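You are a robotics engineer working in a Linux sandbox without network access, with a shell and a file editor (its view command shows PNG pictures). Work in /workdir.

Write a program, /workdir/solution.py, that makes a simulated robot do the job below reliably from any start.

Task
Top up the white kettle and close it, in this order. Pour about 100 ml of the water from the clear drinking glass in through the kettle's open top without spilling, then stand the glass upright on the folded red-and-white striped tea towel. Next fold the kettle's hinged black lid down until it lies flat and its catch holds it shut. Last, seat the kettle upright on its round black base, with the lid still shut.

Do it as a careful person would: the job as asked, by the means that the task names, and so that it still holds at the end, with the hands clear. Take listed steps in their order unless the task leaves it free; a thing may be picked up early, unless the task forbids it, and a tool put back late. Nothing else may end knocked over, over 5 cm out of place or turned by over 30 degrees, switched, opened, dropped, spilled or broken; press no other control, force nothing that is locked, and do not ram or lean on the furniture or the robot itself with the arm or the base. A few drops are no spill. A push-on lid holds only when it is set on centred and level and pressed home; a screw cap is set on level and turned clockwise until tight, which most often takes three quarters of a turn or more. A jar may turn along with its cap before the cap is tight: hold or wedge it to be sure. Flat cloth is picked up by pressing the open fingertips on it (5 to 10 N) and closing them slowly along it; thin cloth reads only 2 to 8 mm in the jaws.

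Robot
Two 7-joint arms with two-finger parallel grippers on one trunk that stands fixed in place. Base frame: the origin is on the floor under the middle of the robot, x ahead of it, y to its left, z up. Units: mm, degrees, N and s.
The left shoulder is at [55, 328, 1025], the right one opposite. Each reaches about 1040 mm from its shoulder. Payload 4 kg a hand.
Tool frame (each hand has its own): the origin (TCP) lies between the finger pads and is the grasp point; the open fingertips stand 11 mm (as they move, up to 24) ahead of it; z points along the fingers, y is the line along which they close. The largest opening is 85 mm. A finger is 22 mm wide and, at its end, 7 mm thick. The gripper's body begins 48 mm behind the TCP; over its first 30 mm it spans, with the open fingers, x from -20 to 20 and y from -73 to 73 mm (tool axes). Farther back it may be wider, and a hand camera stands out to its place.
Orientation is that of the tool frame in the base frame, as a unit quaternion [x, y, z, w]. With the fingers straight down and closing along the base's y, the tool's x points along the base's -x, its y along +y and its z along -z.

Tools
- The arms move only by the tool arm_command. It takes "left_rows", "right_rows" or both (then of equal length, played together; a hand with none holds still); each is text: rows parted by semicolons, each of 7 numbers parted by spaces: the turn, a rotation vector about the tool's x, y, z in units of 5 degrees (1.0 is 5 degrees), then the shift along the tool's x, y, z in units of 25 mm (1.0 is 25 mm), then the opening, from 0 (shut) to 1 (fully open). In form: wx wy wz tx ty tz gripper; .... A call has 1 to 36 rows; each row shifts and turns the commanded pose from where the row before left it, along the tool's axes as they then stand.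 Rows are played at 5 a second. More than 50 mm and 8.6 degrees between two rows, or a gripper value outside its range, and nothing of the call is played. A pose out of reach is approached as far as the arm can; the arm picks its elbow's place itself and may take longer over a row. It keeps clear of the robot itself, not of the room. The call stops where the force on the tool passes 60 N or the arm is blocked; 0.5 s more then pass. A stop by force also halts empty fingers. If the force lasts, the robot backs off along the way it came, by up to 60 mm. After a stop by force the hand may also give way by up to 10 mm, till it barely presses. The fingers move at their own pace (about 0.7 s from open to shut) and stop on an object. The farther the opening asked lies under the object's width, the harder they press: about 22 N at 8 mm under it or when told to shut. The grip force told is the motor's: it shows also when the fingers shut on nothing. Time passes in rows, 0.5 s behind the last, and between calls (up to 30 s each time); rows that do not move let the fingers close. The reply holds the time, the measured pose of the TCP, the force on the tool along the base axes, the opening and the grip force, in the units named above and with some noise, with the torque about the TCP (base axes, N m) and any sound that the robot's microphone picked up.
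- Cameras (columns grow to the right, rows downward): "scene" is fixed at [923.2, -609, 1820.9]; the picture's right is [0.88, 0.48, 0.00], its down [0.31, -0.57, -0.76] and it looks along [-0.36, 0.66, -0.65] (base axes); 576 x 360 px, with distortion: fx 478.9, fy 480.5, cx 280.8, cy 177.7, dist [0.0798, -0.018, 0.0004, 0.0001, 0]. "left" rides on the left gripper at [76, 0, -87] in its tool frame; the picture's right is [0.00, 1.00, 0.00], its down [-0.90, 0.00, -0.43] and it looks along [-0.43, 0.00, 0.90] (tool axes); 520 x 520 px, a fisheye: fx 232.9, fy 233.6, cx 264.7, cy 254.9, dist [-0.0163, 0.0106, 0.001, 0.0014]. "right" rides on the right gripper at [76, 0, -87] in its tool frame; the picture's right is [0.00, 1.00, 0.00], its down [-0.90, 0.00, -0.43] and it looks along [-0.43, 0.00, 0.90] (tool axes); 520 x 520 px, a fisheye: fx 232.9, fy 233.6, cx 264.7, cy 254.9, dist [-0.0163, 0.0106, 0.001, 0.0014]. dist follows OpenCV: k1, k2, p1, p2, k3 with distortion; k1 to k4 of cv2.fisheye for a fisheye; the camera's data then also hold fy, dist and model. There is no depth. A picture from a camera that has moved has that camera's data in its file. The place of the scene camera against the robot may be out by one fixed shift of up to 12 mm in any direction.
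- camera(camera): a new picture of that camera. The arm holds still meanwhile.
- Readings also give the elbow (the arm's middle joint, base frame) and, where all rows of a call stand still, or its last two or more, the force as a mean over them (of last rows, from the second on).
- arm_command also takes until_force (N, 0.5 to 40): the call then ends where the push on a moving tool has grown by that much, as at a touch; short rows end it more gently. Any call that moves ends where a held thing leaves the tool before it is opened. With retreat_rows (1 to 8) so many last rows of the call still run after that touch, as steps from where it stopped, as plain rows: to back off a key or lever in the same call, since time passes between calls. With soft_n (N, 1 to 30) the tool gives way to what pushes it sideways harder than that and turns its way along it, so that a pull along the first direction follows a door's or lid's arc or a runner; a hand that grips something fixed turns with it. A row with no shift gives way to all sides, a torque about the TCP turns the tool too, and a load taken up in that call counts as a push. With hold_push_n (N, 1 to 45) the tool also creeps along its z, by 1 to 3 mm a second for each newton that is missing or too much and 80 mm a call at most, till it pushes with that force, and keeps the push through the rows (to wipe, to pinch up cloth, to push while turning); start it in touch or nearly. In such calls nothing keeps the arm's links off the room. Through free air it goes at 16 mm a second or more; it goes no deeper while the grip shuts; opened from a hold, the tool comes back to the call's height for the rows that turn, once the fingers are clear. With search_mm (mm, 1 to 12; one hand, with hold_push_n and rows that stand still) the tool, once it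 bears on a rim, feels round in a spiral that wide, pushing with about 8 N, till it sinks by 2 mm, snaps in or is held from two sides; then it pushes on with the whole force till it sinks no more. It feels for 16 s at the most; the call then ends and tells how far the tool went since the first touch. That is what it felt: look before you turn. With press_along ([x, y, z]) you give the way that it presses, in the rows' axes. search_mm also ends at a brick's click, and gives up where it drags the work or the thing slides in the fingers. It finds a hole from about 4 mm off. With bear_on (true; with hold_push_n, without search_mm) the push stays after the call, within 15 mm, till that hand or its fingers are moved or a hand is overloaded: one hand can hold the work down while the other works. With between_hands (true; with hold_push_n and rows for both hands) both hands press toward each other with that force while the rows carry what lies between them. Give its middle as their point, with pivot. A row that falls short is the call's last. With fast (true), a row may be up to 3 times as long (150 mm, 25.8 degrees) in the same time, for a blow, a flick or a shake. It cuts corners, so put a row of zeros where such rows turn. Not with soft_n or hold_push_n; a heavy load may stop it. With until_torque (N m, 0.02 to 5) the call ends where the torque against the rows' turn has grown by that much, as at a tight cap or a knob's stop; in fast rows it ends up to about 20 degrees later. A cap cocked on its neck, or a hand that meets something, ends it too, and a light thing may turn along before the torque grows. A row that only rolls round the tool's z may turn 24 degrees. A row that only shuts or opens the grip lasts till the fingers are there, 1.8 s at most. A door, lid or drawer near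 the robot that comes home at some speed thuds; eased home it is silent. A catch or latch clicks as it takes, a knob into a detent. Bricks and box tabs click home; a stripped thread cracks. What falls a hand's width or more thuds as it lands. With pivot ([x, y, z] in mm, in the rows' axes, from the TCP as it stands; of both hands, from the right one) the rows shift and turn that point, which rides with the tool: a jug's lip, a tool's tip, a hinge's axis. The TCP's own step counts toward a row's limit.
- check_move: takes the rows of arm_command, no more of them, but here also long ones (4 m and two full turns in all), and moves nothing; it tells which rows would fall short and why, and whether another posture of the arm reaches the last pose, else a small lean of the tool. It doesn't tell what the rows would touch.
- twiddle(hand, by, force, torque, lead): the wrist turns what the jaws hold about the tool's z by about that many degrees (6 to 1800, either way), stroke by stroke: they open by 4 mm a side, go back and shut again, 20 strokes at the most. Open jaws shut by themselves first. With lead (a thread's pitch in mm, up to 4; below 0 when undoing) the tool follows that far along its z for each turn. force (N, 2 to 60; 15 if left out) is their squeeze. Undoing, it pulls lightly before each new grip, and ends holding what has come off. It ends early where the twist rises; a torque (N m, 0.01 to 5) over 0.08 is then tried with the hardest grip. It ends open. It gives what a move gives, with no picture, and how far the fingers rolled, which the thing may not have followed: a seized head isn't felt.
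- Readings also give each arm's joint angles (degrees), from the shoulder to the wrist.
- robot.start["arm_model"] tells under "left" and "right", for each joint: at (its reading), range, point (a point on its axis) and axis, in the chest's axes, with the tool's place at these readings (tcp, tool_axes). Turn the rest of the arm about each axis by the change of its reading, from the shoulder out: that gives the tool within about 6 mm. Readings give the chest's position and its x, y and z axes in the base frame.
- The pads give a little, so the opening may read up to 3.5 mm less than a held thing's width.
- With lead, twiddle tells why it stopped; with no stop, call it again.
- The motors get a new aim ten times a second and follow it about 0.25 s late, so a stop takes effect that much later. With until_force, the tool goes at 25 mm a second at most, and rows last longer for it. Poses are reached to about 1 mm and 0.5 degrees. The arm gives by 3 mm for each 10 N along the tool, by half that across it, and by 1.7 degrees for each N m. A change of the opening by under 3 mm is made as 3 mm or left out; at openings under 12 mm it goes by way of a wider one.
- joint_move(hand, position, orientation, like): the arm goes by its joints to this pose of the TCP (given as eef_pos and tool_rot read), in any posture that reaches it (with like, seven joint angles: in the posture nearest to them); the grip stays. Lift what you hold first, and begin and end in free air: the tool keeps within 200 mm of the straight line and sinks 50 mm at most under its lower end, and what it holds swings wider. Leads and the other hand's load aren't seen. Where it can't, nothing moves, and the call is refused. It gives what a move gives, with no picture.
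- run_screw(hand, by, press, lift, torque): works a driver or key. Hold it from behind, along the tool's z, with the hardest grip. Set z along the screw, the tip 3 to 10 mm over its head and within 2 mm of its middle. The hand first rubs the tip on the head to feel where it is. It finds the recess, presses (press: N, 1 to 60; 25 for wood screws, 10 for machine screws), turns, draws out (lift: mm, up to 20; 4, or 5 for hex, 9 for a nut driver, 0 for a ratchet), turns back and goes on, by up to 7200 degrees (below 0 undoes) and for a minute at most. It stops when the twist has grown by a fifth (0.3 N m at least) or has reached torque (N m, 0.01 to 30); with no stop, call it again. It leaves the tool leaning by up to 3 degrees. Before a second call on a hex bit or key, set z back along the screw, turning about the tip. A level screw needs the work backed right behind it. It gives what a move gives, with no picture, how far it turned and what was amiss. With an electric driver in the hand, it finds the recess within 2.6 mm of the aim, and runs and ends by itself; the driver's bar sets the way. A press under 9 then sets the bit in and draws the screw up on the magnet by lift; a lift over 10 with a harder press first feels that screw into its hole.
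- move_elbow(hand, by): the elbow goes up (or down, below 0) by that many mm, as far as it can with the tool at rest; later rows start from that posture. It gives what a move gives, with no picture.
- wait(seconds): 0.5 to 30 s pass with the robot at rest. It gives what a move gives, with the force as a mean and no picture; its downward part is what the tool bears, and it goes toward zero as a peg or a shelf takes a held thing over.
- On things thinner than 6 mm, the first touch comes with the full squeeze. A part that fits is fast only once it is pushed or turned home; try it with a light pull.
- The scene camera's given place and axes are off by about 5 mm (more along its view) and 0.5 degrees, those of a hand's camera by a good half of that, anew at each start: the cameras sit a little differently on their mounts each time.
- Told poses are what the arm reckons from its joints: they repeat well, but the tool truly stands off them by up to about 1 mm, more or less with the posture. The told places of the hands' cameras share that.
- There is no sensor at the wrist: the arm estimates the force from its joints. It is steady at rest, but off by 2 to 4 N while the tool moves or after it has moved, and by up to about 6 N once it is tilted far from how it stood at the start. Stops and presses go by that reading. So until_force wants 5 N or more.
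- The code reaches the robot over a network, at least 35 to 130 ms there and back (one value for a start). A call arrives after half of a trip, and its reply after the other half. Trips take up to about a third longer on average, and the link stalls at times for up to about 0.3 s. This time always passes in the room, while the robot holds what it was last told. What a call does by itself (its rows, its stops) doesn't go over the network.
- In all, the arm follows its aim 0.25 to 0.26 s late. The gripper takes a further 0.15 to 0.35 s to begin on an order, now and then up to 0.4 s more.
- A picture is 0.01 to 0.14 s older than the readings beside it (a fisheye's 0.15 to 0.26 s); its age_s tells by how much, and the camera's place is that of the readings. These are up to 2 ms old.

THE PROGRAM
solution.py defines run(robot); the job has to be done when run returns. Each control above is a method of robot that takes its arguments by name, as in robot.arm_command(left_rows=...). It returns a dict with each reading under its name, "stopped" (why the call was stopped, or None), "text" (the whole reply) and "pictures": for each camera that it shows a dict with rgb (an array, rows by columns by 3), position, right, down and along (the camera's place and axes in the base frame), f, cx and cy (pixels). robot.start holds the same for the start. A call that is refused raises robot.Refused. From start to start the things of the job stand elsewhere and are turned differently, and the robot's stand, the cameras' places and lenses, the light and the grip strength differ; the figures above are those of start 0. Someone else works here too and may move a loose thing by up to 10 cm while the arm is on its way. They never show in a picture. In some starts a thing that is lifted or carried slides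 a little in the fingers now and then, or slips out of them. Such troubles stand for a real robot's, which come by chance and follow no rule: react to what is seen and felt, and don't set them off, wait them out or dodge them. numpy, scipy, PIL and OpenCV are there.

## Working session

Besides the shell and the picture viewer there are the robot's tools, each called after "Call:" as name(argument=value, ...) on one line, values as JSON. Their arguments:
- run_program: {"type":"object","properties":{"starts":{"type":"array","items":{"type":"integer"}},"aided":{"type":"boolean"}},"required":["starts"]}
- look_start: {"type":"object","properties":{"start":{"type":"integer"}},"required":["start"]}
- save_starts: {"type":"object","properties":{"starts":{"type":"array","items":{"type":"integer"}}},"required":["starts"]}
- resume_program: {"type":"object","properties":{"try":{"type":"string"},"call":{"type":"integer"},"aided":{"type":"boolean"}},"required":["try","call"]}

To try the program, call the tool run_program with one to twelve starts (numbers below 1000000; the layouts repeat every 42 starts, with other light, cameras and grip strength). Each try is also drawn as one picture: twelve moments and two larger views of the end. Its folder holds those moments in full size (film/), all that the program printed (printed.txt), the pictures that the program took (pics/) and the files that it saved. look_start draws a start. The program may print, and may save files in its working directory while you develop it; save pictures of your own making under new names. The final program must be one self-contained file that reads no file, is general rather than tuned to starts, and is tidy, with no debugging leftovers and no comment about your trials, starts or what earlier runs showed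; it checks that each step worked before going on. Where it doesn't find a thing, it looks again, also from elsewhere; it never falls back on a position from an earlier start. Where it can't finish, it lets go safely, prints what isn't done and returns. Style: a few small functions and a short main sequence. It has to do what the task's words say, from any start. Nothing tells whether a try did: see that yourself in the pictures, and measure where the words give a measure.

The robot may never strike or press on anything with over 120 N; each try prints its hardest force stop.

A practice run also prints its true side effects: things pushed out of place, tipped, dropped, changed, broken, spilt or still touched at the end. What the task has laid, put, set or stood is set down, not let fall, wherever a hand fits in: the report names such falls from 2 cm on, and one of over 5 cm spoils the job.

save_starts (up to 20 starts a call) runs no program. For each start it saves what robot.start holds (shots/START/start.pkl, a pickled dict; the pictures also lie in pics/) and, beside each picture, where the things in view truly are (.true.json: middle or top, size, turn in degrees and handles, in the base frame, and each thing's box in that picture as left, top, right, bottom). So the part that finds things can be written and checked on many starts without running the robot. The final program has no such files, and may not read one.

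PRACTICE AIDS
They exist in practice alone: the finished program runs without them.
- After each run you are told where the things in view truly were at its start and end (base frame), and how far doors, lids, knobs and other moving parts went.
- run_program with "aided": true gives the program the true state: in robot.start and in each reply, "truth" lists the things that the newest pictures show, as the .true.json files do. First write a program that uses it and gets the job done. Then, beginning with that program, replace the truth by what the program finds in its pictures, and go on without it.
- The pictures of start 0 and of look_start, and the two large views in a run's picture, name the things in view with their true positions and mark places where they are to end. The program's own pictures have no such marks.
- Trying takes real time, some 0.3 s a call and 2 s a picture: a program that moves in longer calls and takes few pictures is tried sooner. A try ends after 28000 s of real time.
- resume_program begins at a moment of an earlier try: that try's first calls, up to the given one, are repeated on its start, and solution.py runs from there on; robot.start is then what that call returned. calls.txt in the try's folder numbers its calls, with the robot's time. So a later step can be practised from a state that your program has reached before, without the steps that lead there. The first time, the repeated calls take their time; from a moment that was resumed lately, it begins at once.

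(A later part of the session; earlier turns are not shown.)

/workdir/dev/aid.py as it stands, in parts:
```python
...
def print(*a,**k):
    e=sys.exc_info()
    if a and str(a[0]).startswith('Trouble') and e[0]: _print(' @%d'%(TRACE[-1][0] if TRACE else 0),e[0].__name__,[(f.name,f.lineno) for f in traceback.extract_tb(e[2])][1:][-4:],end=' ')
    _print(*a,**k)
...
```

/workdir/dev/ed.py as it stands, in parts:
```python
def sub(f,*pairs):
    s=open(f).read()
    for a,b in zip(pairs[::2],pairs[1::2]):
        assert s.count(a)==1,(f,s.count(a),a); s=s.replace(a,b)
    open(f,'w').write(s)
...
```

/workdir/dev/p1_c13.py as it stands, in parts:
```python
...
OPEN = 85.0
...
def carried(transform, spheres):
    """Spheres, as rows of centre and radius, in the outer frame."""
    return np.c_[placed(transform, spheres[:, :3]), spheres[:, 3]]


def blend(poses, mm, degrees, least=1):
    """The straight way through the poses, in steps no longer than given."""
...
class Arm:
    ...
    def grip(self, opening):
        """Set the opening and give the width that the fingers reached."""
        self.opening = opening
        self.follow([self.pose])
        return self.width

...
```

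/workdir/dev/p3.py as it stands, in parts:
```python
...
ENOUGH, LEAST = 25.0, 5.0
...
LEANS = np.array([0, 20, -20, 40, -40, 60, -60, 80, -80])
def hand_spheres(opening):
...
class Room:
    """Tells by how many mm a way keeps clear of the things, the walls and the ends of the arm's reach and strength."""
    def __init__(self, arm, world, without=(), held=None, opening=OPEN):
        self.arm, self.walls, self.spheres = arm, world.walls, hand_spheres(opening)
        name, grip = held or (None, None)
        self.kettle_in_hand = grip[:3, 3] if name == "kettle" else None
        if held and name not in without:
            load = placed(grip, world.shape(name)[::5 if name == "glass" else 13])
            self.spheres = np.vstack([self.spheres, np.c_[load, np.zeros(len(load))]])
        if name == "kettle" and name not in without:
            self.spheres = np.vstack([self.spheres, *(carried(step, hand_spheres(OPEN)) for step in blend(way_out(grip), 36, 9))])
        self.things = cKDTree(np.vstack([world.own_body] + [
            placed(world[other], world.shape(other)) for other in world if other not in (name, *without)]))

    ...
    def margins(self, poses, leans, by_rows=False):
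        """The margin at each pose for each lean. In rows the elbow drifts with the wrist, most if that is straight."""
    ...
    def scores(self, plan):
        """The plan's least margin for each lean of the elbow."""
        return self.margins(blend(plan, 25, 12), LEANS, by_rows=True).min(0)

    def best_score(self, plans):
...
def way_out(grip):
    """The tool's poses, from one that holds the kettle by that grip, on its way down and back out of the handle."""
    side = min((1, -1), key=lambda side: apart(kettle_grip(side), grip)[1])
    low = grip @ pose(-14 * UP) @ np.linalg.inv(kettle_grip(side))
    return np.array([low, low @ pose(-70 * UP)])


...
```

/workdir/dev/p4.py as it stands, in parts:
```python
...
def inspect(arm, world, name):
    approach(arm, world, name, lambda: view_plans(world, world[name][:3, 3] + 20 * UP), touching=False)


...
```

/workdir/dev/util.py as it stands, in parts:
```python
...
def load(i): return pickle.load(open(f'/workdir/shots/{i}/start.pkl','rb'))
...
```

```bash
cd /workdir/dev; cat p4.py
```

```text
# ---------------------------------------------------------------- the steps

PORTION = 100.0


def overlook(arm, middle):
    """Raise the arm over the worktop; gives three pictures from its hand and one of the scene."""
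    raised, views, pictures = arm.pose, overview(arm, middle), []
    raised[:3, 3] = arm.shoulder + 300 * heading(bearing(raised[:3, 3] - arm.shoulder)) + 255 * UP
    arm.go([raised])
    arm.unwind(arm.postures(views[0][None], 0, np.zeros(7))[0])
    for view in views:
        arm.go([view])
        pictures.append(arm.look())
    return [hand for hand, _ in pictures] + [pictures[-1][1]]


def calibrate(arm, pictures, plane):
    """Learn from the granite how the cameras sit and show colours; gives the corrected pictures and the bare granite."""
    errors = camera_errors(pictures, plane)
    kinds = [0, 0, 0, 1]
    pictures = [Picture(picture.data, picture.body, errors[kind]) for picture, kind in zip(pictures, kinds)]
    bare = bare_worktop(pictures[:3], plane)
    spots = plane[bare][None, ::7]
    colours = [picture.sample(cv2.blur(picture.colour, (7, 7)), spots)[picture.sees(spots, NO_SPHERES)] for picture in pictures]
    learnt = [(errors[0], np.median(np.vstack(colours[:3]), 0)), (errors[1], np.median(colours[3], 0))]
    arm.cameras = dict(zip(arm.cameras, learnt))
    return [Picture(picture.data, picture.body, *learnt[kind]) for picture, kind in zip(pictures, kinds)], bare


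def find_all(arm, world, pictures, middle):
    """Find the things; while some are hidden, look behind the kettle and then around the worktop."""
    if discover(pictures, world):
        return
    kettle = world.get("kettle", pose(middle))[:3, 3]
    for spot in [kettle + 160 * heading(bearing(kettle - pictures[0].eye)) + 40 * UP, *(middle + ring(200, 40, 5))]:
        if go_to(arm, world, view_plans(world, spot)) is not None:
            pictures += arm.look()
        if discover(pictures, world) or set(SEEN) - set(world) <= set(BYSTANDERS):
            return
    raise Unfinished("not all things can be found")


def survey(robot):
    """Choose the arm that is nearer to the work, and find the walls and the things."""
    middle = worktop_middle(Picture(robot.start["pictures"]["scene"]))
    arm, idle = sorted((Arm(robot, hand) for hand in ("left", "right")),
                       key=lambda arm: np.linalg.norm(arm.shoulder - middle))
    arm.other = idle
    plane = middle + grid(*[np.arange(-600, 600, 2.5)] * 2, [0])[:, :, 0]
    pictures, bare = calibrate(arm, overlook(arm, middle), plane)
    normals, distances = find_walls(plane, bare, arm.shoulder)
    tiles = plane[::24, ::24].reshape(-1, 3)
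    tiles = tiles[(cKDTree(plane[bare][::5]).query(tiles)[0] < 240) & np.all(tiles @ normals.T < distances + 10, 1)]
    idle_limbs = line([*idle.chain(idle.joints)[1][1:], idle.pose[:3, 3]], 25)
    own_body = np.vstack([*(idle_limbs[:, None] + 5.5 * STAR), *(MAST[:, None] + 4 * STAR), arm.shoulder + COLUMN])
    world = World((normals, distances), own_body, tiles)
    find_all(arm, world, pictures, middle)
    footprints = np.vstack([placed(world[name], SHAPES[name]) for name in world if name not in BYSTANDERS])
    world.walls = normals, np.maximum(distances, np.max(footprints @ normals.T, 0) + 2)
    world.found = dict(world)
    return arm, world


def travel(arm, world, plan, lean):
    """Go to the plan's start; if need be, the empty hand first unwinds its wrist high over the worktop."""
    room, start = Room(arm, world, (), arm.load, arm.width), (arm.pose, arm.lean)
    legs = room.route(start, arm.joints, plan, lean)
    if not legs and not arm.load:
        yaw = bearing(world["kettle"][:3, 3] + world["towel"][:3, 3] - 2 * arm.shoulder)
        rests = {bend: arm.senses * [yaw, 8, 0, 90, 0, bend, 0] for bend in (-20, 20)}
        for rest in rests.values():
            legs = legs or room.route((arm.chain(rest)[0], 0), rest, plan, lean)
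            if legs:
                break
        rising = legs and room.route(start, arm.joints, [arm.chain(rests[np.copysign(20, arm.joints[5])])[0]], 0)
        if not rising:
            return False
        for leg in rising:
            arm.take(*leg)
        arm.unwind(rests[np.copysign(20, arm.joints[5])])
        arm.take([arm.chain(rest)[0]], [rest])
    for leg in legs or ():
        arm.take(*leg)
    return legs is not None


def go_to(arm, world, plans, touched=(), to_hold=None):
    """Go to the start of the best plan that can be reached; gives its key, or None."""
    room = Room(arm, world, touched, arm.load or to_hold, arm.width)
    for key, lean in itertools.islice(ranked(room, plans, arm.pose), 12):
        with contextlib.suppress(arm.robot.Refused):
            if travel(arm, world, plans[key], lean):
                return key
    return None


def look_for(arm, world, name):
    """Look for a thing from several places around the one where it was last seen, and at last all over the worktop."""
    pictures = []
    for spot in world[name][:3, 3] + ring(120, 40, 4):
        if go_to(arm, world, view_plans(world, spot, arm.load)) is not None:
            if observe(arm, world, name):
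                return
            pictures += arm.look()
    for score, place in search(pictures, world, name, world.tiles):
        if score > 2 * SEEN[name] and is_free(world, place):
            world[name] = place
            return
    raise Unfinished(f"the {name} cannot be found")


def approach(arm, world, name, planner, touching=True, to_hold=None):
    """Go to the start of the best plan and look at the thing from there; plan anew if something has moved.

    The open lid falls at a touch, so the kettle is first looked at from farther off.
    """
    if name == "kettle" and world.lid_angle and go_to(arm, world, from_afar(planner()), (name,) * touching) is not None:
        observe(arm, world, name)
    for attempt in range(5):
        key, before = go_to(arm, world, planner(), (name,) * touching, to_hold), world.but()
        if key is None:
            raise NoWay(f"there is no clear way to the {name}")
        if not observe(arm, world, name) and not attempt and not arm.hooks:
            look_for(arm, world, name)
        elif all(displacement(other, before[other], world[other]) < 15 for other in before if other != arm.holding):
            plans = planner()
            if key in plans:
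                return key, plans[key]
    raise Unfinished(f"the {name} does not stay in its place")


def inspect(arm, world, name):
    approach(arm, world, name, lambda: view_plans(world, world[name][:3, 3] + 20 * UP), touching=False)


def arrange_kettle(arm, world, score):
    """Slide and turn the kettle, stroke by stroke, if that makes room for the steps to come."""
    for _ in range(8):
        stroke = next_stroke(arm, world, score)
        if stroke is None:
            return
        arm.grip(PINCH_OPENING)
        try:
            _, plan = approach(arm, world, "kettle", lambda: pinch_plans(world, world["kettle"] @ stroke))
        except NoWay:
            return
        arm.follow(plan[:2], 15, until_force=15)
        if apart(arm.pose, plan[1])[0] < 5 and 3 < arm.grip(0) < 28:
            arm.guide(plan[1:-1])
            world["kettle"] = world["kettle"] @ stroke
            plan.reverse()
        arm.grip(PINCH_OPENING)
        arm.go(plan[:1], 15)
        observe(arm, world, "kettle")


def set_down(arm, expected):
    """Lower the tool until it bears at the expected height, or again and again above it."""
    for _ in range(3):
        arm.follow([pose(-8 * UP) @ expected], 3, until_force=8)
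        if arm.pose[2, 3] < expected[2, 3] + 3:
            return


def take_glass(arm, world):
    """Lift the glass; if it slides in the fingers as it comes up, set it down and take it anew."""
    unhindered = {pitch: glass_score(arm, world.but(kettle=pose(-1000 * UP)), pitch) for pitch in GLASS_GRIPS}
    pitch = max(GLASS_GRIPS, key=lambda pitch: unhindered[pitch] - pitch / 3)
    arrange_kettle(arm, world, lambda world: min(pour_score(arm, world, pitch),
                                                 ENOUGH + glass_score(arm, world, pitch) - unhindered[pitch]))
    arm.grip(OPEN)
    inspect(arm, world, "glass")
    for attempt in range(4):
        _, plan = approach(arm, world, "glass", lambda: take_plans(world, glass_grip(pitch)))
        arm.go(plan[:2], 12)
        arm.load, arm.first_grip, world.fill = ("glass", glass_grip(pitch)), glass_grip(pitch), 0
        arm.taken_from = arm.pose @ arm.first_grip
        arm.grip(0)
        if arm.holds():
            arm.follow(plan[2:], 6)
        if arm.holds():
            observe(arm, world)
            if apart(arm.load[1], arm.first_grip)[0] < 12 or attempt > 1:
                return
            set_down(arm, arm.taken_from @ np.linalg.inv(arm.load[1]))
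        world["glass"], arm.load = arm.taken_from, None
        arm.grip(OPEN)
        arm.go(plan[:1], 15)
    raise Unfinished("the glass cannot be held")


def pour(arm, world):
    """Gauge the water, tilt the glass as far as keeps all but the portion, gauge again and top up if need be."""
    if not arm.load:
        take_glass(arm, world)
    (yaw, side), plan = approach(arm, world, "kettle", lambda: pour_plans(world, arm.load[1]), False)
    if arm.heard_click or not world.lid_angle:
        raise Unfinished("the kettle's lid is not open")

    def tilt(end, step):
        start = tilt_of(arm.load_pose)
        tilts = np.linspace(start, end, 2 + int(abs(end - start) / step))[1:]
        arm.glide([pouring(world, arm.load[1], yaw, side, angle) for angle in tilts], 20)

    def gauge(*tilts):
        for angle in tilts:
            tilt(angle, 6)
            track_load(arm, world, arm.look())
        return VOLUMES[world.fill.argmax()]

    try:
        left = gauge(0, 15, 30)
        aim = world.to_keep = world.to_keep or max(left - PORTION, 15)
        for _ in range(3):
            if left < world.to_keep + 10:
                break
            tilt(tilt_to_keep(aim), 2)
            arm.call("wait", seconds=2)
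            world.fill = -np.abs(VOLUMES - world.to_keep)
            left = gauge(30, 10, 20, 30)
            aim -= left - world.to_keep
    finally:
        tilt(0, 6)
    arm.go(plan[:1], 20)
    poured = PORTION + world.to_keep - left
    if poured < 0.75 * PORTION:
        raise Unfinished(f"only {poured:.0f} ml were poured")
    print(f"About {poured:.0f} ml were poured.")


def stand_glass(arm, world):
    if not arm.load:
        take_glass(arm, world)
    _, plan = approach(arm, world, "towel", lambda: stand_plans(world, arm.load[1]))
    arm.go(plan[:2], 15)
    set_down(arm, plan[2])
    world["glass"], arm.load = pose(TOWEL_TOP * UP) @ standing(arm.load_pose), None
    arm.grip(OPEN)
    arm.go(plan[3:], 12)
    if not observe(arm, world, "glass"):
        inspect(arm, world, "glass")
    if apart(world["glass"], world["towel"])[0] > 55:
        raise Unfinished("the glass does not stand on the towel")
    world.done_with = "glass", "towel"


def seat_scores(arm, world):
    return {side: seat_score(arm, world, kettle_grip(side))[0] for side in (1, -1)}


def draw_base(arm, world):
    """Draw the base a little nearer, if the arm is too weak to hold the kettle over it."""
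    if max(seat_scores(arm, world).values()) < 0 and apart(world["base"], world.found["base"])[0] < 10:
        pull = 35 * heading(bearing(arm.shoulder - world["base"][:3, 3]))
        arm.grip(0)
        with contextlib.suppress(NoWay):
            arm.go(approach(arm, world, "base", lambda: draw_plans(world, pull))[1], 5)
            world["base"] = pose(pull) @ world["base"]
            observe(arm, world, "base")


def best_side(arm, world):
    """Make the kettle ready for shutting and lifting, and tell from which side to hook its handle."""
    draw_base(arm, world)
    seats = seat_scores(arm, world)

    def carry_score(world, side):
        return ENOUGH if world.seated else min(hook_score(arm, world, side), ENOUGH + seats[side] - max(seats.values()))

    arrange_kettle(arm, world, lambda world: min(lid_score(arm, world), max(carry_score(world, side) for side in seats)))
    return max(seats, key=lambda side: carry_score(world, side))


def shut_lid(arm, world):
    """Push the lid down until its catch clicks and it is seen to stay flat."""
    best_side(arm, world)
    arm.grip(0)
    for _ in range(3):
        _, plan = approach(arm, world, "kettle", lambda: lid_plans(world))
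        arm.follow(plan[:-2], 12)
        set_down(arm, plan[-2])
        arm.go(plan[-1:])
        world.lid_angle = 0 if arm.heard_click else world.lid_angle
        observe(arm, world, "kettle")
        if arm.heard_click and not world.lid_angle:
            return
    if world.lid_angle:
        raise Unfinished("the lid does not stay shut")


def hook_kettle(arm, world, side):
    """Hook the handle and lift the kettle. Tells whether it hangs as it should; if not, it is down again."""
    arm.grip(OPEN)
    inspect(arm, world, "kettle")
    _, plan = approach(arm, world, "kettle", lambda: {side: hook_plan(world, side)}, to_hold=("kettle", kettle_grip(side)))
    arm.go(plan[:2], 12)
    arm.tare, arm.taken_from = arm.tare + arm.weight, world["kettle"]
    arm.go(plan[2:3], 5)
    arm.grip(HOOK_OPENING)
    arm.load = "kettle", hanging_grip(side)
    arm.follow([pose(22 * UP) @ plan[2]], 4)
    if arm.weight > 8:
        arm.go(plan[3:], 6)
        observe(arm, world)
        if apart(arm.load[1], hanging_grip(side))[1] < 18:
            return True
    arm.go(plan[2:3], 4)
    return False


def lower_kettle(arm, world, side):
    """Bring the kettle down into the base, as long as it weighs on the hand.

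    A cord across the dish draws the base aside meanwhile, and tilts the kettle so that its foot slides to the high side.
    """
    if arm.aloft:
        short = seat_score(arm, world, hanging_grip(side))[1]
        arm.go(approach(arm, world, "base", lambda: seat_plans(arm, world, hanging_grip(side), short))[1][1:2], 6)
    yaw, base = bearing(arm.pose[:3, 2]), world["base"]
    for _ in range(3):
        observe(arm, world, "base")
        if arm.weight < 5:
            return
        if world.off_centre < 10:
            break
        arm.follow([pose(14 * UP) @ seating(world, arm.load[1], yaw)], 3)
    lead = 0.3 * (world["base"] - base)[:3, 3] + 60 * arm.taken_from[:3, 2] * [1, 1, 0]
    arm.follow([pose(rise * UP + lead) @ seating(world, arm.load[1], yaw) for rise in (14, -6)], 2)


def unhook(arm, world):
    """Let the kettle stand where it is, and draw the hand out of its handle."""
    arm.follow([pose(-5 * UP) @ arm.pose], 3)
    observe(arm, world)
    low, away = arm.pose @ way_out(arm.load[1])
    world["kettle"], arm.load, arm.opening = world.resting("kettle", world["kettle"]), None, OPEN
    arm.go([low, low, away], 6)
    observe(arm, world, "kettle")


def carry_kettle(arm, world):
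    side = best_side(arm, world)
    if not world.seated:
        if hook_kettle(arm, world, side):
            lower_kettle(arm, world, side)
            world.allowance += 1.5
        unhook(arm, world)


def seat_kettle(arm, world):
    """Carry the kettle to its base, until it is seen to sit there with its lid shut."""
    for tries_left in (3, 2, 1, 0):
        arm.grip(OPEN)
        if world.over_base:
            inspect(arm, world, "kettle")
            observe(arm, world, "base")
        else:
            inspect(arm, world, "base")
        if world.lid_angle:
            shut_lid(arm, world)
        if world.seated:
            return
        if tries_left:
            carry_kettle(arm, world)
    raise Unfinished("the kettle does not sit on its base")


def let_go(arm, world):
    """Set a load down, where it came from if it is up in the air; then open the hand, back off and look."""
    if arm.load and arm.holds() and arm.aloft:
        down = arm.taken_from @ np.linalg.inv(arm.load[1])
        with contextlib.suppress(Unfinished):
            go_to(arm, world, {"back": [pose(60 * UP) @ down, down]}, ("base",))
    if arm.load and arm.holds():
        down = standing(arm.load_pose) @ np.linalg.inv(arm.load[1])
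        arm.follow([pose(10 * UP) @ down], 5, until_force=20)
        set_down(arm, down)
        if arm.hooks:
            return unhook(arm, world)
    if arm.load:
        world[arm.holding], arm.load = world.resting(arm.holding, arm.load_pose), None
    arm.grip(max(arm.opening, PINCH_OPENING) if arm.width < 50 else OPEN)
    back = arm.pose @ pose(-70 * UP)
    arm.follow([back, pose(30 * UP) @ back], 10)
    observe(arm, world)


def attempt(step, arm, world):
    """Do a step; after trouble of any kind, let go safely and have a further go. Tells whether it is done."""
    for _ in range(3):
        try:
            step(arm, world)
            return True
        except Exception as trouble:
            print(f"Trouble: {trouble}.")
            with contextlib.suppress(Unfinished, arm.robot.Refused):
                let_go(arm, world)
    return False


STEPS = {pour: "pouring the water", stand_glass: "standing the glass on the towel",
         shut_lid: "shutting the lid", seat_kettle: "seating the kettle on its base"}


def run(robot):
    to_do = list(STEPS)
    try:
        arm, world = survey(robot)
        while to_do and attempt(to_do[0], arm, world):
            del to_do[0]
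    except Exception as trouble:
        print(f"Trouble: {trouble}.")
    print("Not done: " + ", ".join(STEPS[step] for step in to_do) + "." if to_do else "All done.")
```

```bash
cd /workdir/dev; cat p1.py; cat j9.py j8.py; diff p3_c13.py p3.py; diff p4_c13.py p4.py | head -80
```

```text
"""Top up the kettle from the glass, stand the glass on the towel, shut the lid, seat the kettle.

Units are mm and degrees. A pose is a 4 x 4 matrix in the base frame. A thing's own frame has its
origin under the middle of its foot and z up; the kettle's x points to its handle.
"""
import contextlib
import copy
import functools
import heapq
import itertools

import cv2
import numpy as np
from scipy.ndimage import binary_erosion
from scipy.optimize import least_squares
from scipy.spatial import cKDTree
from scipy.spatial.transform import Rotation

UP = np.array([0.0, 0.0, 1.0])
WORKTOP, LOW = 910.0, 50.0
OPEN = 85.0
UPPER_ARM, FOREARM, HAND = 420.0, 314.0, 310.0


class Unfinished(Exception):
    """A step could not be done."""


class NoWay(Unfinished):
    """None of the plans for a move is clear."""


# ---------------------------------------------------------------- geometry

def heading(yaw):
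    return np.array([np.cos(np.radians(yaw)), np.sin(np.radians(yaw)), 0.0])


def bearing(vector):
    return np.degrees(np.arctan2(vector[1], vector[0]))


def tilt_of(transform):
    return np.degrees(np.arccos(min(transform[2, 2], 1)))


def unit(vectors):
    return vectors / (np.linalg.norm(vectors, axis=-1, keepdims=True) + 1e-12)


def pose(point=(0, 0, 0), turn=(0, 0, 0)):
    """The pose at a point, turned by a rotation vector."""
    result = np.eye(4)
    result[:3, :3], result[:3, 3] = cv2.Rodrigues(np.radians(np.array(turn, float)))[0], point
    return result


def turn_of(transform):
    return np.degrees(Rotation.from_matrix(transform[:3, :3]).as_rotvec())


def tool(point, yaw, pitch, roll=0):
    """A tool pose that points along yaw, pitched down, with the camera on top before the roll."""
    return pose(point, yaw * UP) @ pose(turn=(0, 90 + pitch, 0)) @ pose(turn=(180 + roll) * UP)


def standing(place):
    """The upright pose on the worktop under a pose."""
    return pose([*place[:2, 3], WORKTOP], bearing(place[:3, 0]) * UP)


def turned(transform, turn, about):
    return pose(about, turn) @ pose(-about) @ transform


def placed(transform, points):
    """Points of a frame in the outer frame; a stack of poses gives a stack of point sets."""
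    return points @ transform[..., :3, :3].swapaxes(-1, -2) + transform[..., None, :3, 3]


def carried(transform, spheres):
    """Spheres, as rows of centre and radius, in the outer frame."""
    return np.c_[placed(transform, spheres[:, :3]), spheres[:, 3]]


def blend(poses, mm, degrees, least=1):
    """The straight way through the poses, in steps no longer than given."""
    steps = [poses[0]]
    for a, b in zip(poses, poses[1:]):
        shift, turn = b[:3, 3] - a[:3, 3], turn_of(b @ np.linalg.inv(a))
        count = int(np.ceil(max(np.linalg.norm(shift) / mm, np.linalg.norm(turn) / degrees, least, 1)))
        for part in np.arange(1, count + 1) / count:
            steps.append(pose(part * shift) @ turned(a, part * turn, a[:3, 3]))
    return np.array(steps)


def apart(a, b):
    """The distance and the angle between two poses."""
    return np.linalg.norm(b[:3, 3] - a[:3, 3]), np.linalg.norm(turn_of(b @ np.linalg.inv(a)))


def wrist_of(poses):
    return poses[..., :3, 3] - HAND * poses[..., :3, 2]


def line(corners, step=10):
    corners = np.array(corners, float)
    return np.vstack([np.linspace(a, b, 1 + int(np.linalg.norm(b - a) / step), endpoint=False)
                      for a, b in zip(corners, corners[1:])] + [corners[-1]])


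def ring(radius, height, count):
    angles = np.linspace(0, 2 * np.pi, count, endpoint=False)
    return np.column_stack([radius * np.cos(angles), radius * np.sin(angles), np.full(count, height)])


def lathe(*profile, step=10):
    """Points on a round surface with the given (radius, height) profile."""
    return np.vstack([ring(r, z, 1 + int(2 * np.pi * r / step)) for r, z in line(profile, step)])


def grid(*axes):
    return np.stack(np.meshgrid(*axes, indexing="ij"), -1).astype(float)


def ball_joint(rotations, last):
    """The angles about z, y and z that give each rotation, going on from the last angles without a jump."""
    first = np.degrees(np.arctan2(rotations[:, 1, 2], rotations[:, 0, 2]))
    third = np.degrees(np.arctan2(rotations[:, 2, 1], -rotations[:, 2, 0]))
    flips = np.unwrap([last[0], *first], period=180)[1:] - first
    second = np.degrees(np.arccos(rotations[:, 2, 2].clip(-1, 1))) * np.cos(np.radians(flips))
    return np.column_stack([first + flips, second, np.unwrap([last[2], *(third + flips)], period=360)[1:]])


# ---------------------------------------------------------------- the arm

class Arm:
    def __init__(self, robot, hand):
        self.robot, self.hand, self.reply = robot, hand, robot.start
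        self.model = robot.start["arm_model"][hand]
        self.chest = np.array(robot.start["chest position"])
        self.shoulder = self.chain(self.joints)[1][1]
        upright = np.linalg.inv(self.chain(np.zeros(7))[0])
        self.senses = np.sign([turn_of(self.chain(joints)[0] @ upright).sum() for joints in np.eye(7)])
        self.opening, self.tare = OPEN, 0.0
        self.cameras = {hand: (), "scene": ()}
        self.other = None
        self.heard_click = False
        self.load = self.first_grip = self.taken_from = None

    def call(self, control, **arguments):
        self.reply = getattr(self.robot, control)(**arguments)
        self.heard_click |= "click" in self.reply["text"]

    def read(self, name):
        return np.array(self.reply[f"{self.hand}_{name}"])

    @property
    def joints(self):
        return self.read("joint angles")

    @property
    def width(self):
        return self.read("gripper_width")

    @property
    def weight(self):
        return -self.read("ft_force")[2] - self.tare

    @property
    def holding(self):
        return self.load and self.load[0]

    @property
    def hooks(self):
        return self.holding == "kettle"

    @property
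    def pose(self):
        return pose(self.read("eef_pos"), np.degrees(Rotation.from_quat(self.read("tool_rot")).as_rotvec()))

    @property
    def load_pose(self):
        return self.pose @ self.load[1]

    @property
    def aloft(self):
        return self.load_pose[2, 3] > WORKTOP + LOW

    def chain(self, joints):
        """The tool's pose and a point of each joint at the given joint angles."""
        motion, points = pose(self.chest), []
        for angle, at, point, axis in zip(joints, *(self.model[key] for key in ("at", "point", "axis"))):
            points.append((motion @ [*point, 1])[:3])
            motion = motion @ turned(np.eye(4), (angle - at) * unit(np.array(axis)), np.array(point))
        rest = pose(self.model["tcp"])
        rest[:3, :3] = np.transpose(self.model["tool_axes"])
        return motion @ rest, np.array(points)

    @property
    def body(self):
        """Spheres that cover the arm and its hand."""
        limb = line([self.shoulder, self.read("elbow"), wrist_of(self.pose)], 50)
        return np.vstack([np.insert(limb, 3, 60, axis=1), carried(self.pose, hand_spheres(self.width)) + [0, 0, 0, 10]])

    def elbow_for(self, wrists, lean):
        """Where the elbow stands when it leans that far to the right of straight up."""
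        span = np.linalg.norm(wrists - self.shoulder, axis=-1, keepdims=True)
        out = (wrists - self.shoulder) / span
        right = unit(np.cross(out, UP))
        along = np.minimum((UPPER_ARM ** 2 - FOREARM ** 2 + span ** 2) / (2 * span), UPPER_ARM)
        side = np.cos(np.radians(lean)) * np.cross(right, out) + np.sin(np.radians(lean)) * right
        return self.shoulder + along * out + np.sqrt(UPPER_ARM ** 2 - along ** 2) * side

    @property
    def lean(self):
        leans = np.arange(-120, 121, 10)
        return leans[np.linalg.norm(self.elbow_for(wrist_of(self.pose), leans[:, None]) - self.read("elbow"), axis=1).argmin()]

    def postures(self, poses, leans, joints):
        """The joint angles for close tool poses and their leans, going on from the given angles."""
        wrists = wrist_of(poses)
        elbows = self.elbow_for(wrists, leans)
        upper, fore = unit(elbows - self.shoulder), unit(wrists - elbows)
        hinge = unit(np.cross(upper, fore))
        upper_axes, fore_axes = (np.stack([np.cross(hinge, limb), hinge, limb], -1) for limb in (upper, fore))
        hand, last = fore_axes.swapaxes(1, 2) @ poses[:, :3, :3] * [-1, -1, 1], joints * self.senses
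        bend = np.degrees(np.arccos(np.sum(upper * fore, 1)))
        return np.column_stack([ball_joint(upper_axes, last[:3]), bend, ball_joint(hand, last[4:])]) * self.senses

    def allows(self, postures):
        """Whether the joints keep some degrees from the ends of their ranges, or get no nearer to them."""
        low, high = np.transpose(self.model["range"]) + np.outer([1, -1], [10, 1, 50, 1, 10, 1, 10])
        return np.all((np.minimum(low, self.joints - 3) < postures) & (postures < np.maximum(high, self.joints + 3)))

    def take(self, poses, postures, step_size=20):
        """Go along a leg by the joints. Rows only fill in while the wrist is bent: else the elbow wanders in them."""
        last = self.joints
        for index, (step, joints) in enumerate(zip(poses, postures), 1):
            if index == len(poses) or (abs(joints[5]) > 5 and np.abs(postures[index] - last).max() > step_size):
                try:
                    self.call("joint_move", hand=self.hand, position=step[:3, 3].tolist(), like=joints.tolist(),
                              orientation=Rotation.from_matrix(step[:3, :3]).as_quat().tolist())
                    self.check(self.reply["stopped"])
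                except self.robot.Refused:
                    if last[5] * joints[5] < 20 * 20 or self.follow([step], 15, 4):
                        raise
                last = joints

    def guide(self, poses):
        """Go through the poses in small steps by the joints, with the elbow leaning as it does."""
        poses = blend(poses, 12, 4)
        self.take(poses[1:], self.postures(poses, self.lean, self.joints)[1:], 8)

    def unwind(self, end):
        """Go straight to a posture by the joints, in free air."""
        for joints in np.linspace(self.joints, end, 2 + int(np.abs(end - self.joints).max() / 45))[1:]:
            self.take([self.chain(joints)[0]], [joints])

    def rows(self, steps):
        moves = np.linalg.inv(steps[:-1]) @ steps[1:]
        rows = [np.r_[turn_of(move) / 5, move[:3, 3] / 25, self.opening / OPEN] for move in moves]
        return {f"{self.hand}_rows": ";".join(" ".join(f"{value:.4f}" for value in row) for row in rows)}

    def follow(self, poses, mm=40, degrees=7, **options):
        """Move through the poses. Gives the reason if the arm stopped early."""
        steps = blend([self.pose, *poses], mm, degrees)[1:]
        for first in range(0, len(steps), 35):
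            part = np.array([self.pose, *steps[first:first + 35]])
            self.call("arm_command", **self.rows(part), **options)
            if self.reply["stopped"] or "out of reach" in self.reply["text"]:
                return self.reply["stopped"] or "out of reach"
        return None

    def holds(self):
        """Whether the glass keeps the fingers apart, or the kettle weighs on them wherever it has to hang free."""
        return (self.weight > 6 or not self.aloft) if self.hooks else self.width > 62

    def check(self, stop=None):
        """A lost load is a failure; so is a stop, unless it was only for a load that shifted in the fingers."""
        if self.load and not self.holds():
            raise Unfinished(f"the {self.holding} has slipped from the hand")
        if stop and "left the tool" not in stop:
            raise Unfinished(f"the arm stopped: {stop}")

    def go(self, poses, mm=40, degrees=7):
        for goal in poses:
            for _ in range(4):
                stop = self.follow([goal], mm, degrees)
                self.check(stop)
                if not stop:
                    break

    def glide(self, poses, mm):
        """Move through close poses without a halt, unless the load shifts."""
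        for _ in range(4):
            stop = self.follow(poses, mm)
            self.check(stop)
            if not stop:
                return
            poses = poses[np.argmin([sum(apart(self.pose, step)) for step in poses]):]

    def grip(self, opening):
        """Set the opening and give the width that the fingers reached."""
        self.opening = opening
        self.follow([self.pose])
        return self.width

    def look(self):
        """The pictures of the hand's and the scene's camera, once the arm is at rest."""
        self.call("wait", seconds=0.7)
        body = np.vstack([self.body, self.other.body])
        return [Picture(self.robot.camera(camera=name)["pictures"][name], body, *learnt)
                for name, learnt in self.cameras.items()]

from ds import *
rows=pickle.load(open('j7.pkl','rb')); out={}
for n,k,side,m,poses,walls,own,hand,grip,start in rows[::-1]:
    if k in out: continue
    r=R(); r.start=start; a=Arm(r,hand); w=World(walls,own); w.update(poses); w.lid_angle=0
    out[k]=np.array([[*seat_score(a,w,kettle_grip(s)),*seat_score(a,w,hanging_grip(s))] for s in (1,-1)])
pickle.dump(out,open(sys.argv[1],'wb'))
from ds import *
rows=pickle.load(open('j7.pkl','rb')); seen=set()
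for n,k,side,m,poses,walls,own,hand,grip,start in rows[::-1]:
    if k in seen: continue
    seen.add(k); r=R(); r.start=start; a=Arm(r,hand); w=World(walls,own); w.update(poses); w.lid_angle=0
    out=[]
    for s in (1,-1):
        g=hanging_grip(s); room=Room(a,w,('base',),('kettle',g),HOOK_OPENING); empty=Room(a,w,('base','kettle'))
        best=np.full(3,-99.); sc,short=seat_score(a,w,g)
        for yaw,plan in seat_plans(a,w,g,short).items():
            x=room.scores(plan)
            if x.max()>0:
                away,low=hook_plan(w.but(kettle=plan[-1]@g),s)[:2]
                best=np.maximum(best,[x.max()]+[np.minimum(x,empty.scores([low,low@pose(-d*UP)])).max() for d in (45,70)])
        out.append((short,best.round()))
    o=out[0 if side==1 else 1][1]
    if o[2]<15: print(k,n,side,np.round(m),out)
print(len(seen))
23c23,24
< SWITCH = line([(78, 0, 20), (115, 0, 20)]) @ pose(turn=59 * UP)[:3, :3]
---
> SWITCH_WAY = heading(-59)
> SWITCH = line([78 * SWITCH_WAY, 115 * SWITCH_WAY]) + 20 * UP
99a101,102
>         if name == "kettle" and name not in without:
>             self.spheres = np.vstack([self.spheres, *(carried(step, hand_spheres(OPEN)) for step in blend(way_out(grip), 36, 9))])
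235a239,245
> def way_out(grip):
>     """The tool's poses, from one that holds the kettle by that grip, on its way down and back out of the handle."""
>     side = min((1, -1), key=lambda side: apart(kettle_grip(side), grip)[1])
>     low = grip @ pose(-14 * UP) @ np.linalg.inv(kettle_grip(side))
>     return np.array([low, low @ pose(-70 * UP)])
> 
> 
329c339
<     """The kettle is lifted clear of the cord, unless it is over its base already."""
---
>     """A kettle that is not over its base yet is lifted; if its switch points ahead, it first backs out from under the cord."""
331,332c341,343
<     low = pose(-14 * UP) @ hooked
<     return [low @ pose(-70 * UP), low, hooked] + [nose_up(pose(95 * UP) @ hooked)] * int(not world.over_base)
---
>     back = -50 * (side < 0) * world["kettle"][:3, :3] @ SWITCH_WAY
>     lift = [nose_up(pose(back + rise * UP) @ hooked) for rise in (25, 95)]
>     return [*hooked @ way_out(kettle_grip(side))[::-1], hooked] + ([] if world.over_base else lift)
39d38
<         print(' again', end='')
81d79
<             print(' cannot', end='')
83d80
<         print(' unwind', end='')
90d86
<     print(' cannot' if legs is None else '', end='')
149d144
<         print(' arrange', np.round([apart(stroke, np.eye(4))[0], turn_of(stroke)[2]]), end='')
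171d165
<     print(' down %.1f' % (arm.pose[2, 3] - expected[2, 3]), end='')
194d187
<             print(' regrasp', end='')
265d257
<         print(' draw', end='')
281d272
<     print(' seats', np.round(list(seats.values())), end='')
314d304
<     print(' lift %.0f' % arm.weight, end='')
331d320
<         print(' short', short, end='')
336d324
<         print(' off', (world["kettle"] - world["base"])[:3, 3], 'F%.0f' % arm.weight, end='')
348d335
<     side = min((1, -1), key=lambda side: apart(kettle_grip(side), arm.load[1])[1])
351c338
<     away, low = hook_plan(world, side)[:2]
---
>     low, away = arm.pose @ way_out(arm.load[1])
373d359
<             print(' final', (world["kettle"] - world["base"])[:2, 3], end='')
406c392
<     """Do a step, with further goes after trouble. Tells whether it is done."""
---
>     """Do a step; after trouble of any kind, let go safely and have a further go. Tells whether it is done."""
411c397
<         except (Unfinished, arm.robot.Refused) as trouble:
---
>         except Exception as trouble:
428c414
<     except (Unfinished, robot.Refused) as trouble:
---
>     except Exception as trouble:
```

```bash
cd /workdir/dev; cp p3.py p3_c14a.py; cp p4.py p4_c14a.py; cat ed.py; python - <<'E'
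from ed import sub
import ed, inspect
print(inspect.signature(sub))
E
cat ds.py | head -40
```

```text
def sub(f,*pairs):
    s=open(f).read()
    for a,b in zip(pairs[::2],pairs[1::2]):
        assert s.count(a)==1,(f,s.count(a),a); s=s.replace(a,b)
    open(f,'w').write(s)
def cut(f,a,b,new):
    s=open(f).read(); i=s.index(a); j=s.index(b,i+1) if b else len(s); open(f,'w').write(s[:i]+new+s[j:])
(f, *pairs)
# dataset from logs
import pickle,sys,glob,time,os
for f in('p1','p2a','p2b','p3','p2c','p2d','p4','devw'): exec(open(f+'.py').read())
import util
np.set_printoptions(precision=1,suppress=True,linewidth=200)
class R: pass
def arm_at(D,reply,h=None):
    r=R(); r.start=D.M['start']; a=Arm(r,h or D.M['hand']); a.reply=reply; return a
def load_run(d):
    M,L=pickle.load(open(f'/workdir/runs/{d}/log.pkl','rb')); D=R(); D.name=d; D.M=M; D.L=L
    if 'middle' in M: D.plane=M['middle']+grid(*[np.arange(-600, 600, 2.5)] * 2, [0])[:, :, 0]
    c=f'/workdir/runs/{d}/cal.pkl'
    if 'cameras' in M: D.err,D.granite=zip(*M['cameras'].values())
    elif os.path.exists(c): D.err,D.bare,D.granite=pickle.load(open(c,'rb'))
    return D
def pic(D,i):
    l=D.L[i]; k=int(l['cam']=='scene')
    return Picture(l['pic'],np.vstack([arm_at(D,l['last'],h).body for h in('left','right')]),D.err[k],D.granite[k])
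def true_at(D,i):
    j=i+1 if i+1<len(D.L) and D.L[i]['cam']!='scene' and D.L[i+1]['cam']=='scene' else i
    return true_poses(D.L[j]['all'])
def world_at(D,i,when='before'):
    w=World(D.M['walls'],D.M['idle'],D.M.get('tiles')); w.update(D.L[i][when][0]); w.lid_angle=D.L[i][when][1]; return w
def names(pat='0[3-9]*'):
    return [d.split('/')[-2] for d in sorted(glob.glob(f'/workdir/runs/{pat}/log.pkl'))]
```

```bash
cd /workdir/dev; python - <<'E'
from ed import sub
sub('p3.py',
'''        if name == "kettle" and name not in without:
            self.spheres = np.vstack([self.spheres, *(carried(step, hand_spheres(OPEN)) for step in blend(way_out(grip), 36, 9))])
''','',
'''        self.kettle_in_hand = grip[:3, 3] if name == "kettle" else None
        if held and name not in without:
''','''        self.kettle_in_hand = grip[:3, 3] if name == "kettle" else None
        self.unhooking = name == "kettle" and name not in without and (Room(arm, world, (*without, name)), way_out(grip))
        if held and name not in without:
''',
'''        """The plan's least margin for each lean of the elbow."""
        return self.margins(blend(plan, 25, 12), LEANS, by_rows=True).min(0)
''','''        """The plan's least margin for each lean of the elbow; a kettle in the hand has to be unhooked at its end."""
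        scores = self.margins(blend(plan, 25, 12), LEANS, by_rows=True).min(0)
        if self.unhooking and scores.max() > 0:
            room, steps = self.unhooking
            return np.minimum(scores, LEAST + room.scores(plan[-1] @ steps))
        return scores
''')
E
time python j9.py j9c.pkl; python - <<'E'
import pickle,numpy as np
np.set_printoptions(precision=0,suppress=True,linewidth=200)
a,b,c=[pickle.load(open(f'/workdir/dev/j9{x}.pkl','rb')) for x in 'abc']
for k in sorted(a):
    if np.abs(a[k]-b[k]).max()>1 or np.abs(a[k]-c[k]).max()>1: print(k,a[k].ravel(),b[k].ravel(),c[k].ravel())
E
```

```text
1 [ 3. 30.  5. 30. 12. 15. 18.  0.] [ 3. 30.  5. 30. 12. 15. 12. 15.] [ 3. 30.  5. 30. 12. 15. 17.  0.]
11 [20.  0. 20.  0. 16.  0. 16.  0.] [20.  0. 20.  0. 16.  0.  8. 15.] [20.  0. 20.  0. 16.  0.  8. 15.]
18 [12. 15. 12. 15. 17.  0. 20.  0.] [ 12.  15.  12.  15. -51.   0. -50.   0.] [ 12.  15.  12.  15. -46.   0. -46.   0.]
21 [-2. 45. -2. 45. 10. 15. 12. 15.] [ -2.  45.  -2.  45. -51.  15. -49.  15.] [-2. 45. -2. 45. 10. 15. 12. 15.]
23 [20.  0. 20.  0. 19.  0. 20.  0.] [ 20.   0.  20.   0. -50.   0. -45.  15.] [ 20.   0.  20.   0. -45.   0.   9.  15.]
24 [  5.  30.   5.  30. -44.   0. -42.   0.] [  5.  30.   5.  30. -49.   0. -46.   0.] [  5.  30.   5.  30. -44.   0. -46.   0.]
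27 [ 3. 30.  5. 30. 12. 15. 18.  0.] [ 3. 30.  5. 30. 12. 15. 12. 15.] [ 3. 30.  5. 30. 12. 15. 18.  0.]
31 [ 12.  15.  15.   0. -62.   0. -60.   0.] [ 12.  15.  15.   0. -62.   0. -63.   0.] [ 12.  15.  15.   0. -62.   0. -60.   0.]
37 [ 20.   0.  20.   0.  -6.  45. -41.   0.] [ 20.   0.  20.   0. -43.   0. -44.   0.] [ 20.   0.  20.   0.  -6.  45. -43.   0.]
38 [20.  0. 20.  0. 20.  0. 20.  0.] [ 20.   0.  20.   0.  17.   0. -36.   0.] [20.  0. 20.  0. 20.  0. 20.  0.]
39 [12. 15. 16.  0. 16.  0. 19.  0.] [ 12.  15.  16.   0. -53.   0. -55.   0.] [ 12.  15.  16.   0. -50.   0. -50.   0.]
40 [20.  0. 20.  0. 16.  0. 19.  0.] [ 20.   0.  20.   0. -38.   0. -42.   0.] [ 20.   0.  20.   0.  16.   0. -36.   0.]
real	0m35.038s
user	0m34.703s
sys	0m0.103s
```

```bash
cd /workdir/dev; cat > j10.py <<'E'
from ds import *
rows=pickle.load(open('j7.pkl','rb'))
for n,k,side,m,poses,walls,own,hand,grip,start in rows:
    if k in (18,23,39,40,21,38): print(n,k,side,np.round(m),hand)
E
python j10.py; cat j7.py
```

```text
062_start8418 18 1 [19. 19. 19.] left
064_start8421 21 1 [53. 53. 53.] left
064_start8423 23 1 [56. 56. 56.] left
067_start8438 38 1 [ 4.  4. -3.] left
067_start8439 39 1 [48. 48. 48.] left
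067_start8440 40 1 [10.  9.  9.] left
080_start20030 38 -1 [15. 15. 15.] left
080_start20114 38 -1 [17. 16. 16.] left
080_start20115 39 -1 [  4.  -7. -17.] left
from ds import *
import gc
rows=[]
for n in names('0[5-8]*'):
    try: D=load_run(n)
    except Exception as e: continue
    for i,l in enumerate(D.L):
        if l['cam']!='scene' and 'unhook' in l['where'] and 'after' in l and l.get('grip') and 'tiles' in D.M:
            w=world_at(D,i,'after'); a=arm_at(D,l['last']); side=min((1,-1),key=lambda s:apart(kettle_grip(s),l['grip'][1])[1])
            away,low=hook_plan(w,side)[:2]; room=Room(a,w,('kettle','base'))
            m=[room.margins(blend([low,low@pose(-d*UP)],5,5),np.array([a.lean])).min() for d in (1,45,70)]
            rows.append((n,int(n.split('start')[1])%42,side,m,dict(w),w.walls,w.own_body,D.M['hand'],l['grip'][1],{k:v for k,v in D.M['start'].items() if k not in('pictures','truth')}))
    del D; gc.collect()
pickle.dump(rows,open('j7.pkl','wb'))
print(len(rows))
for r in rows:
    if r[3][2]<8: print(r[0],r[1],r[2],np.array(r[3]).round())
```

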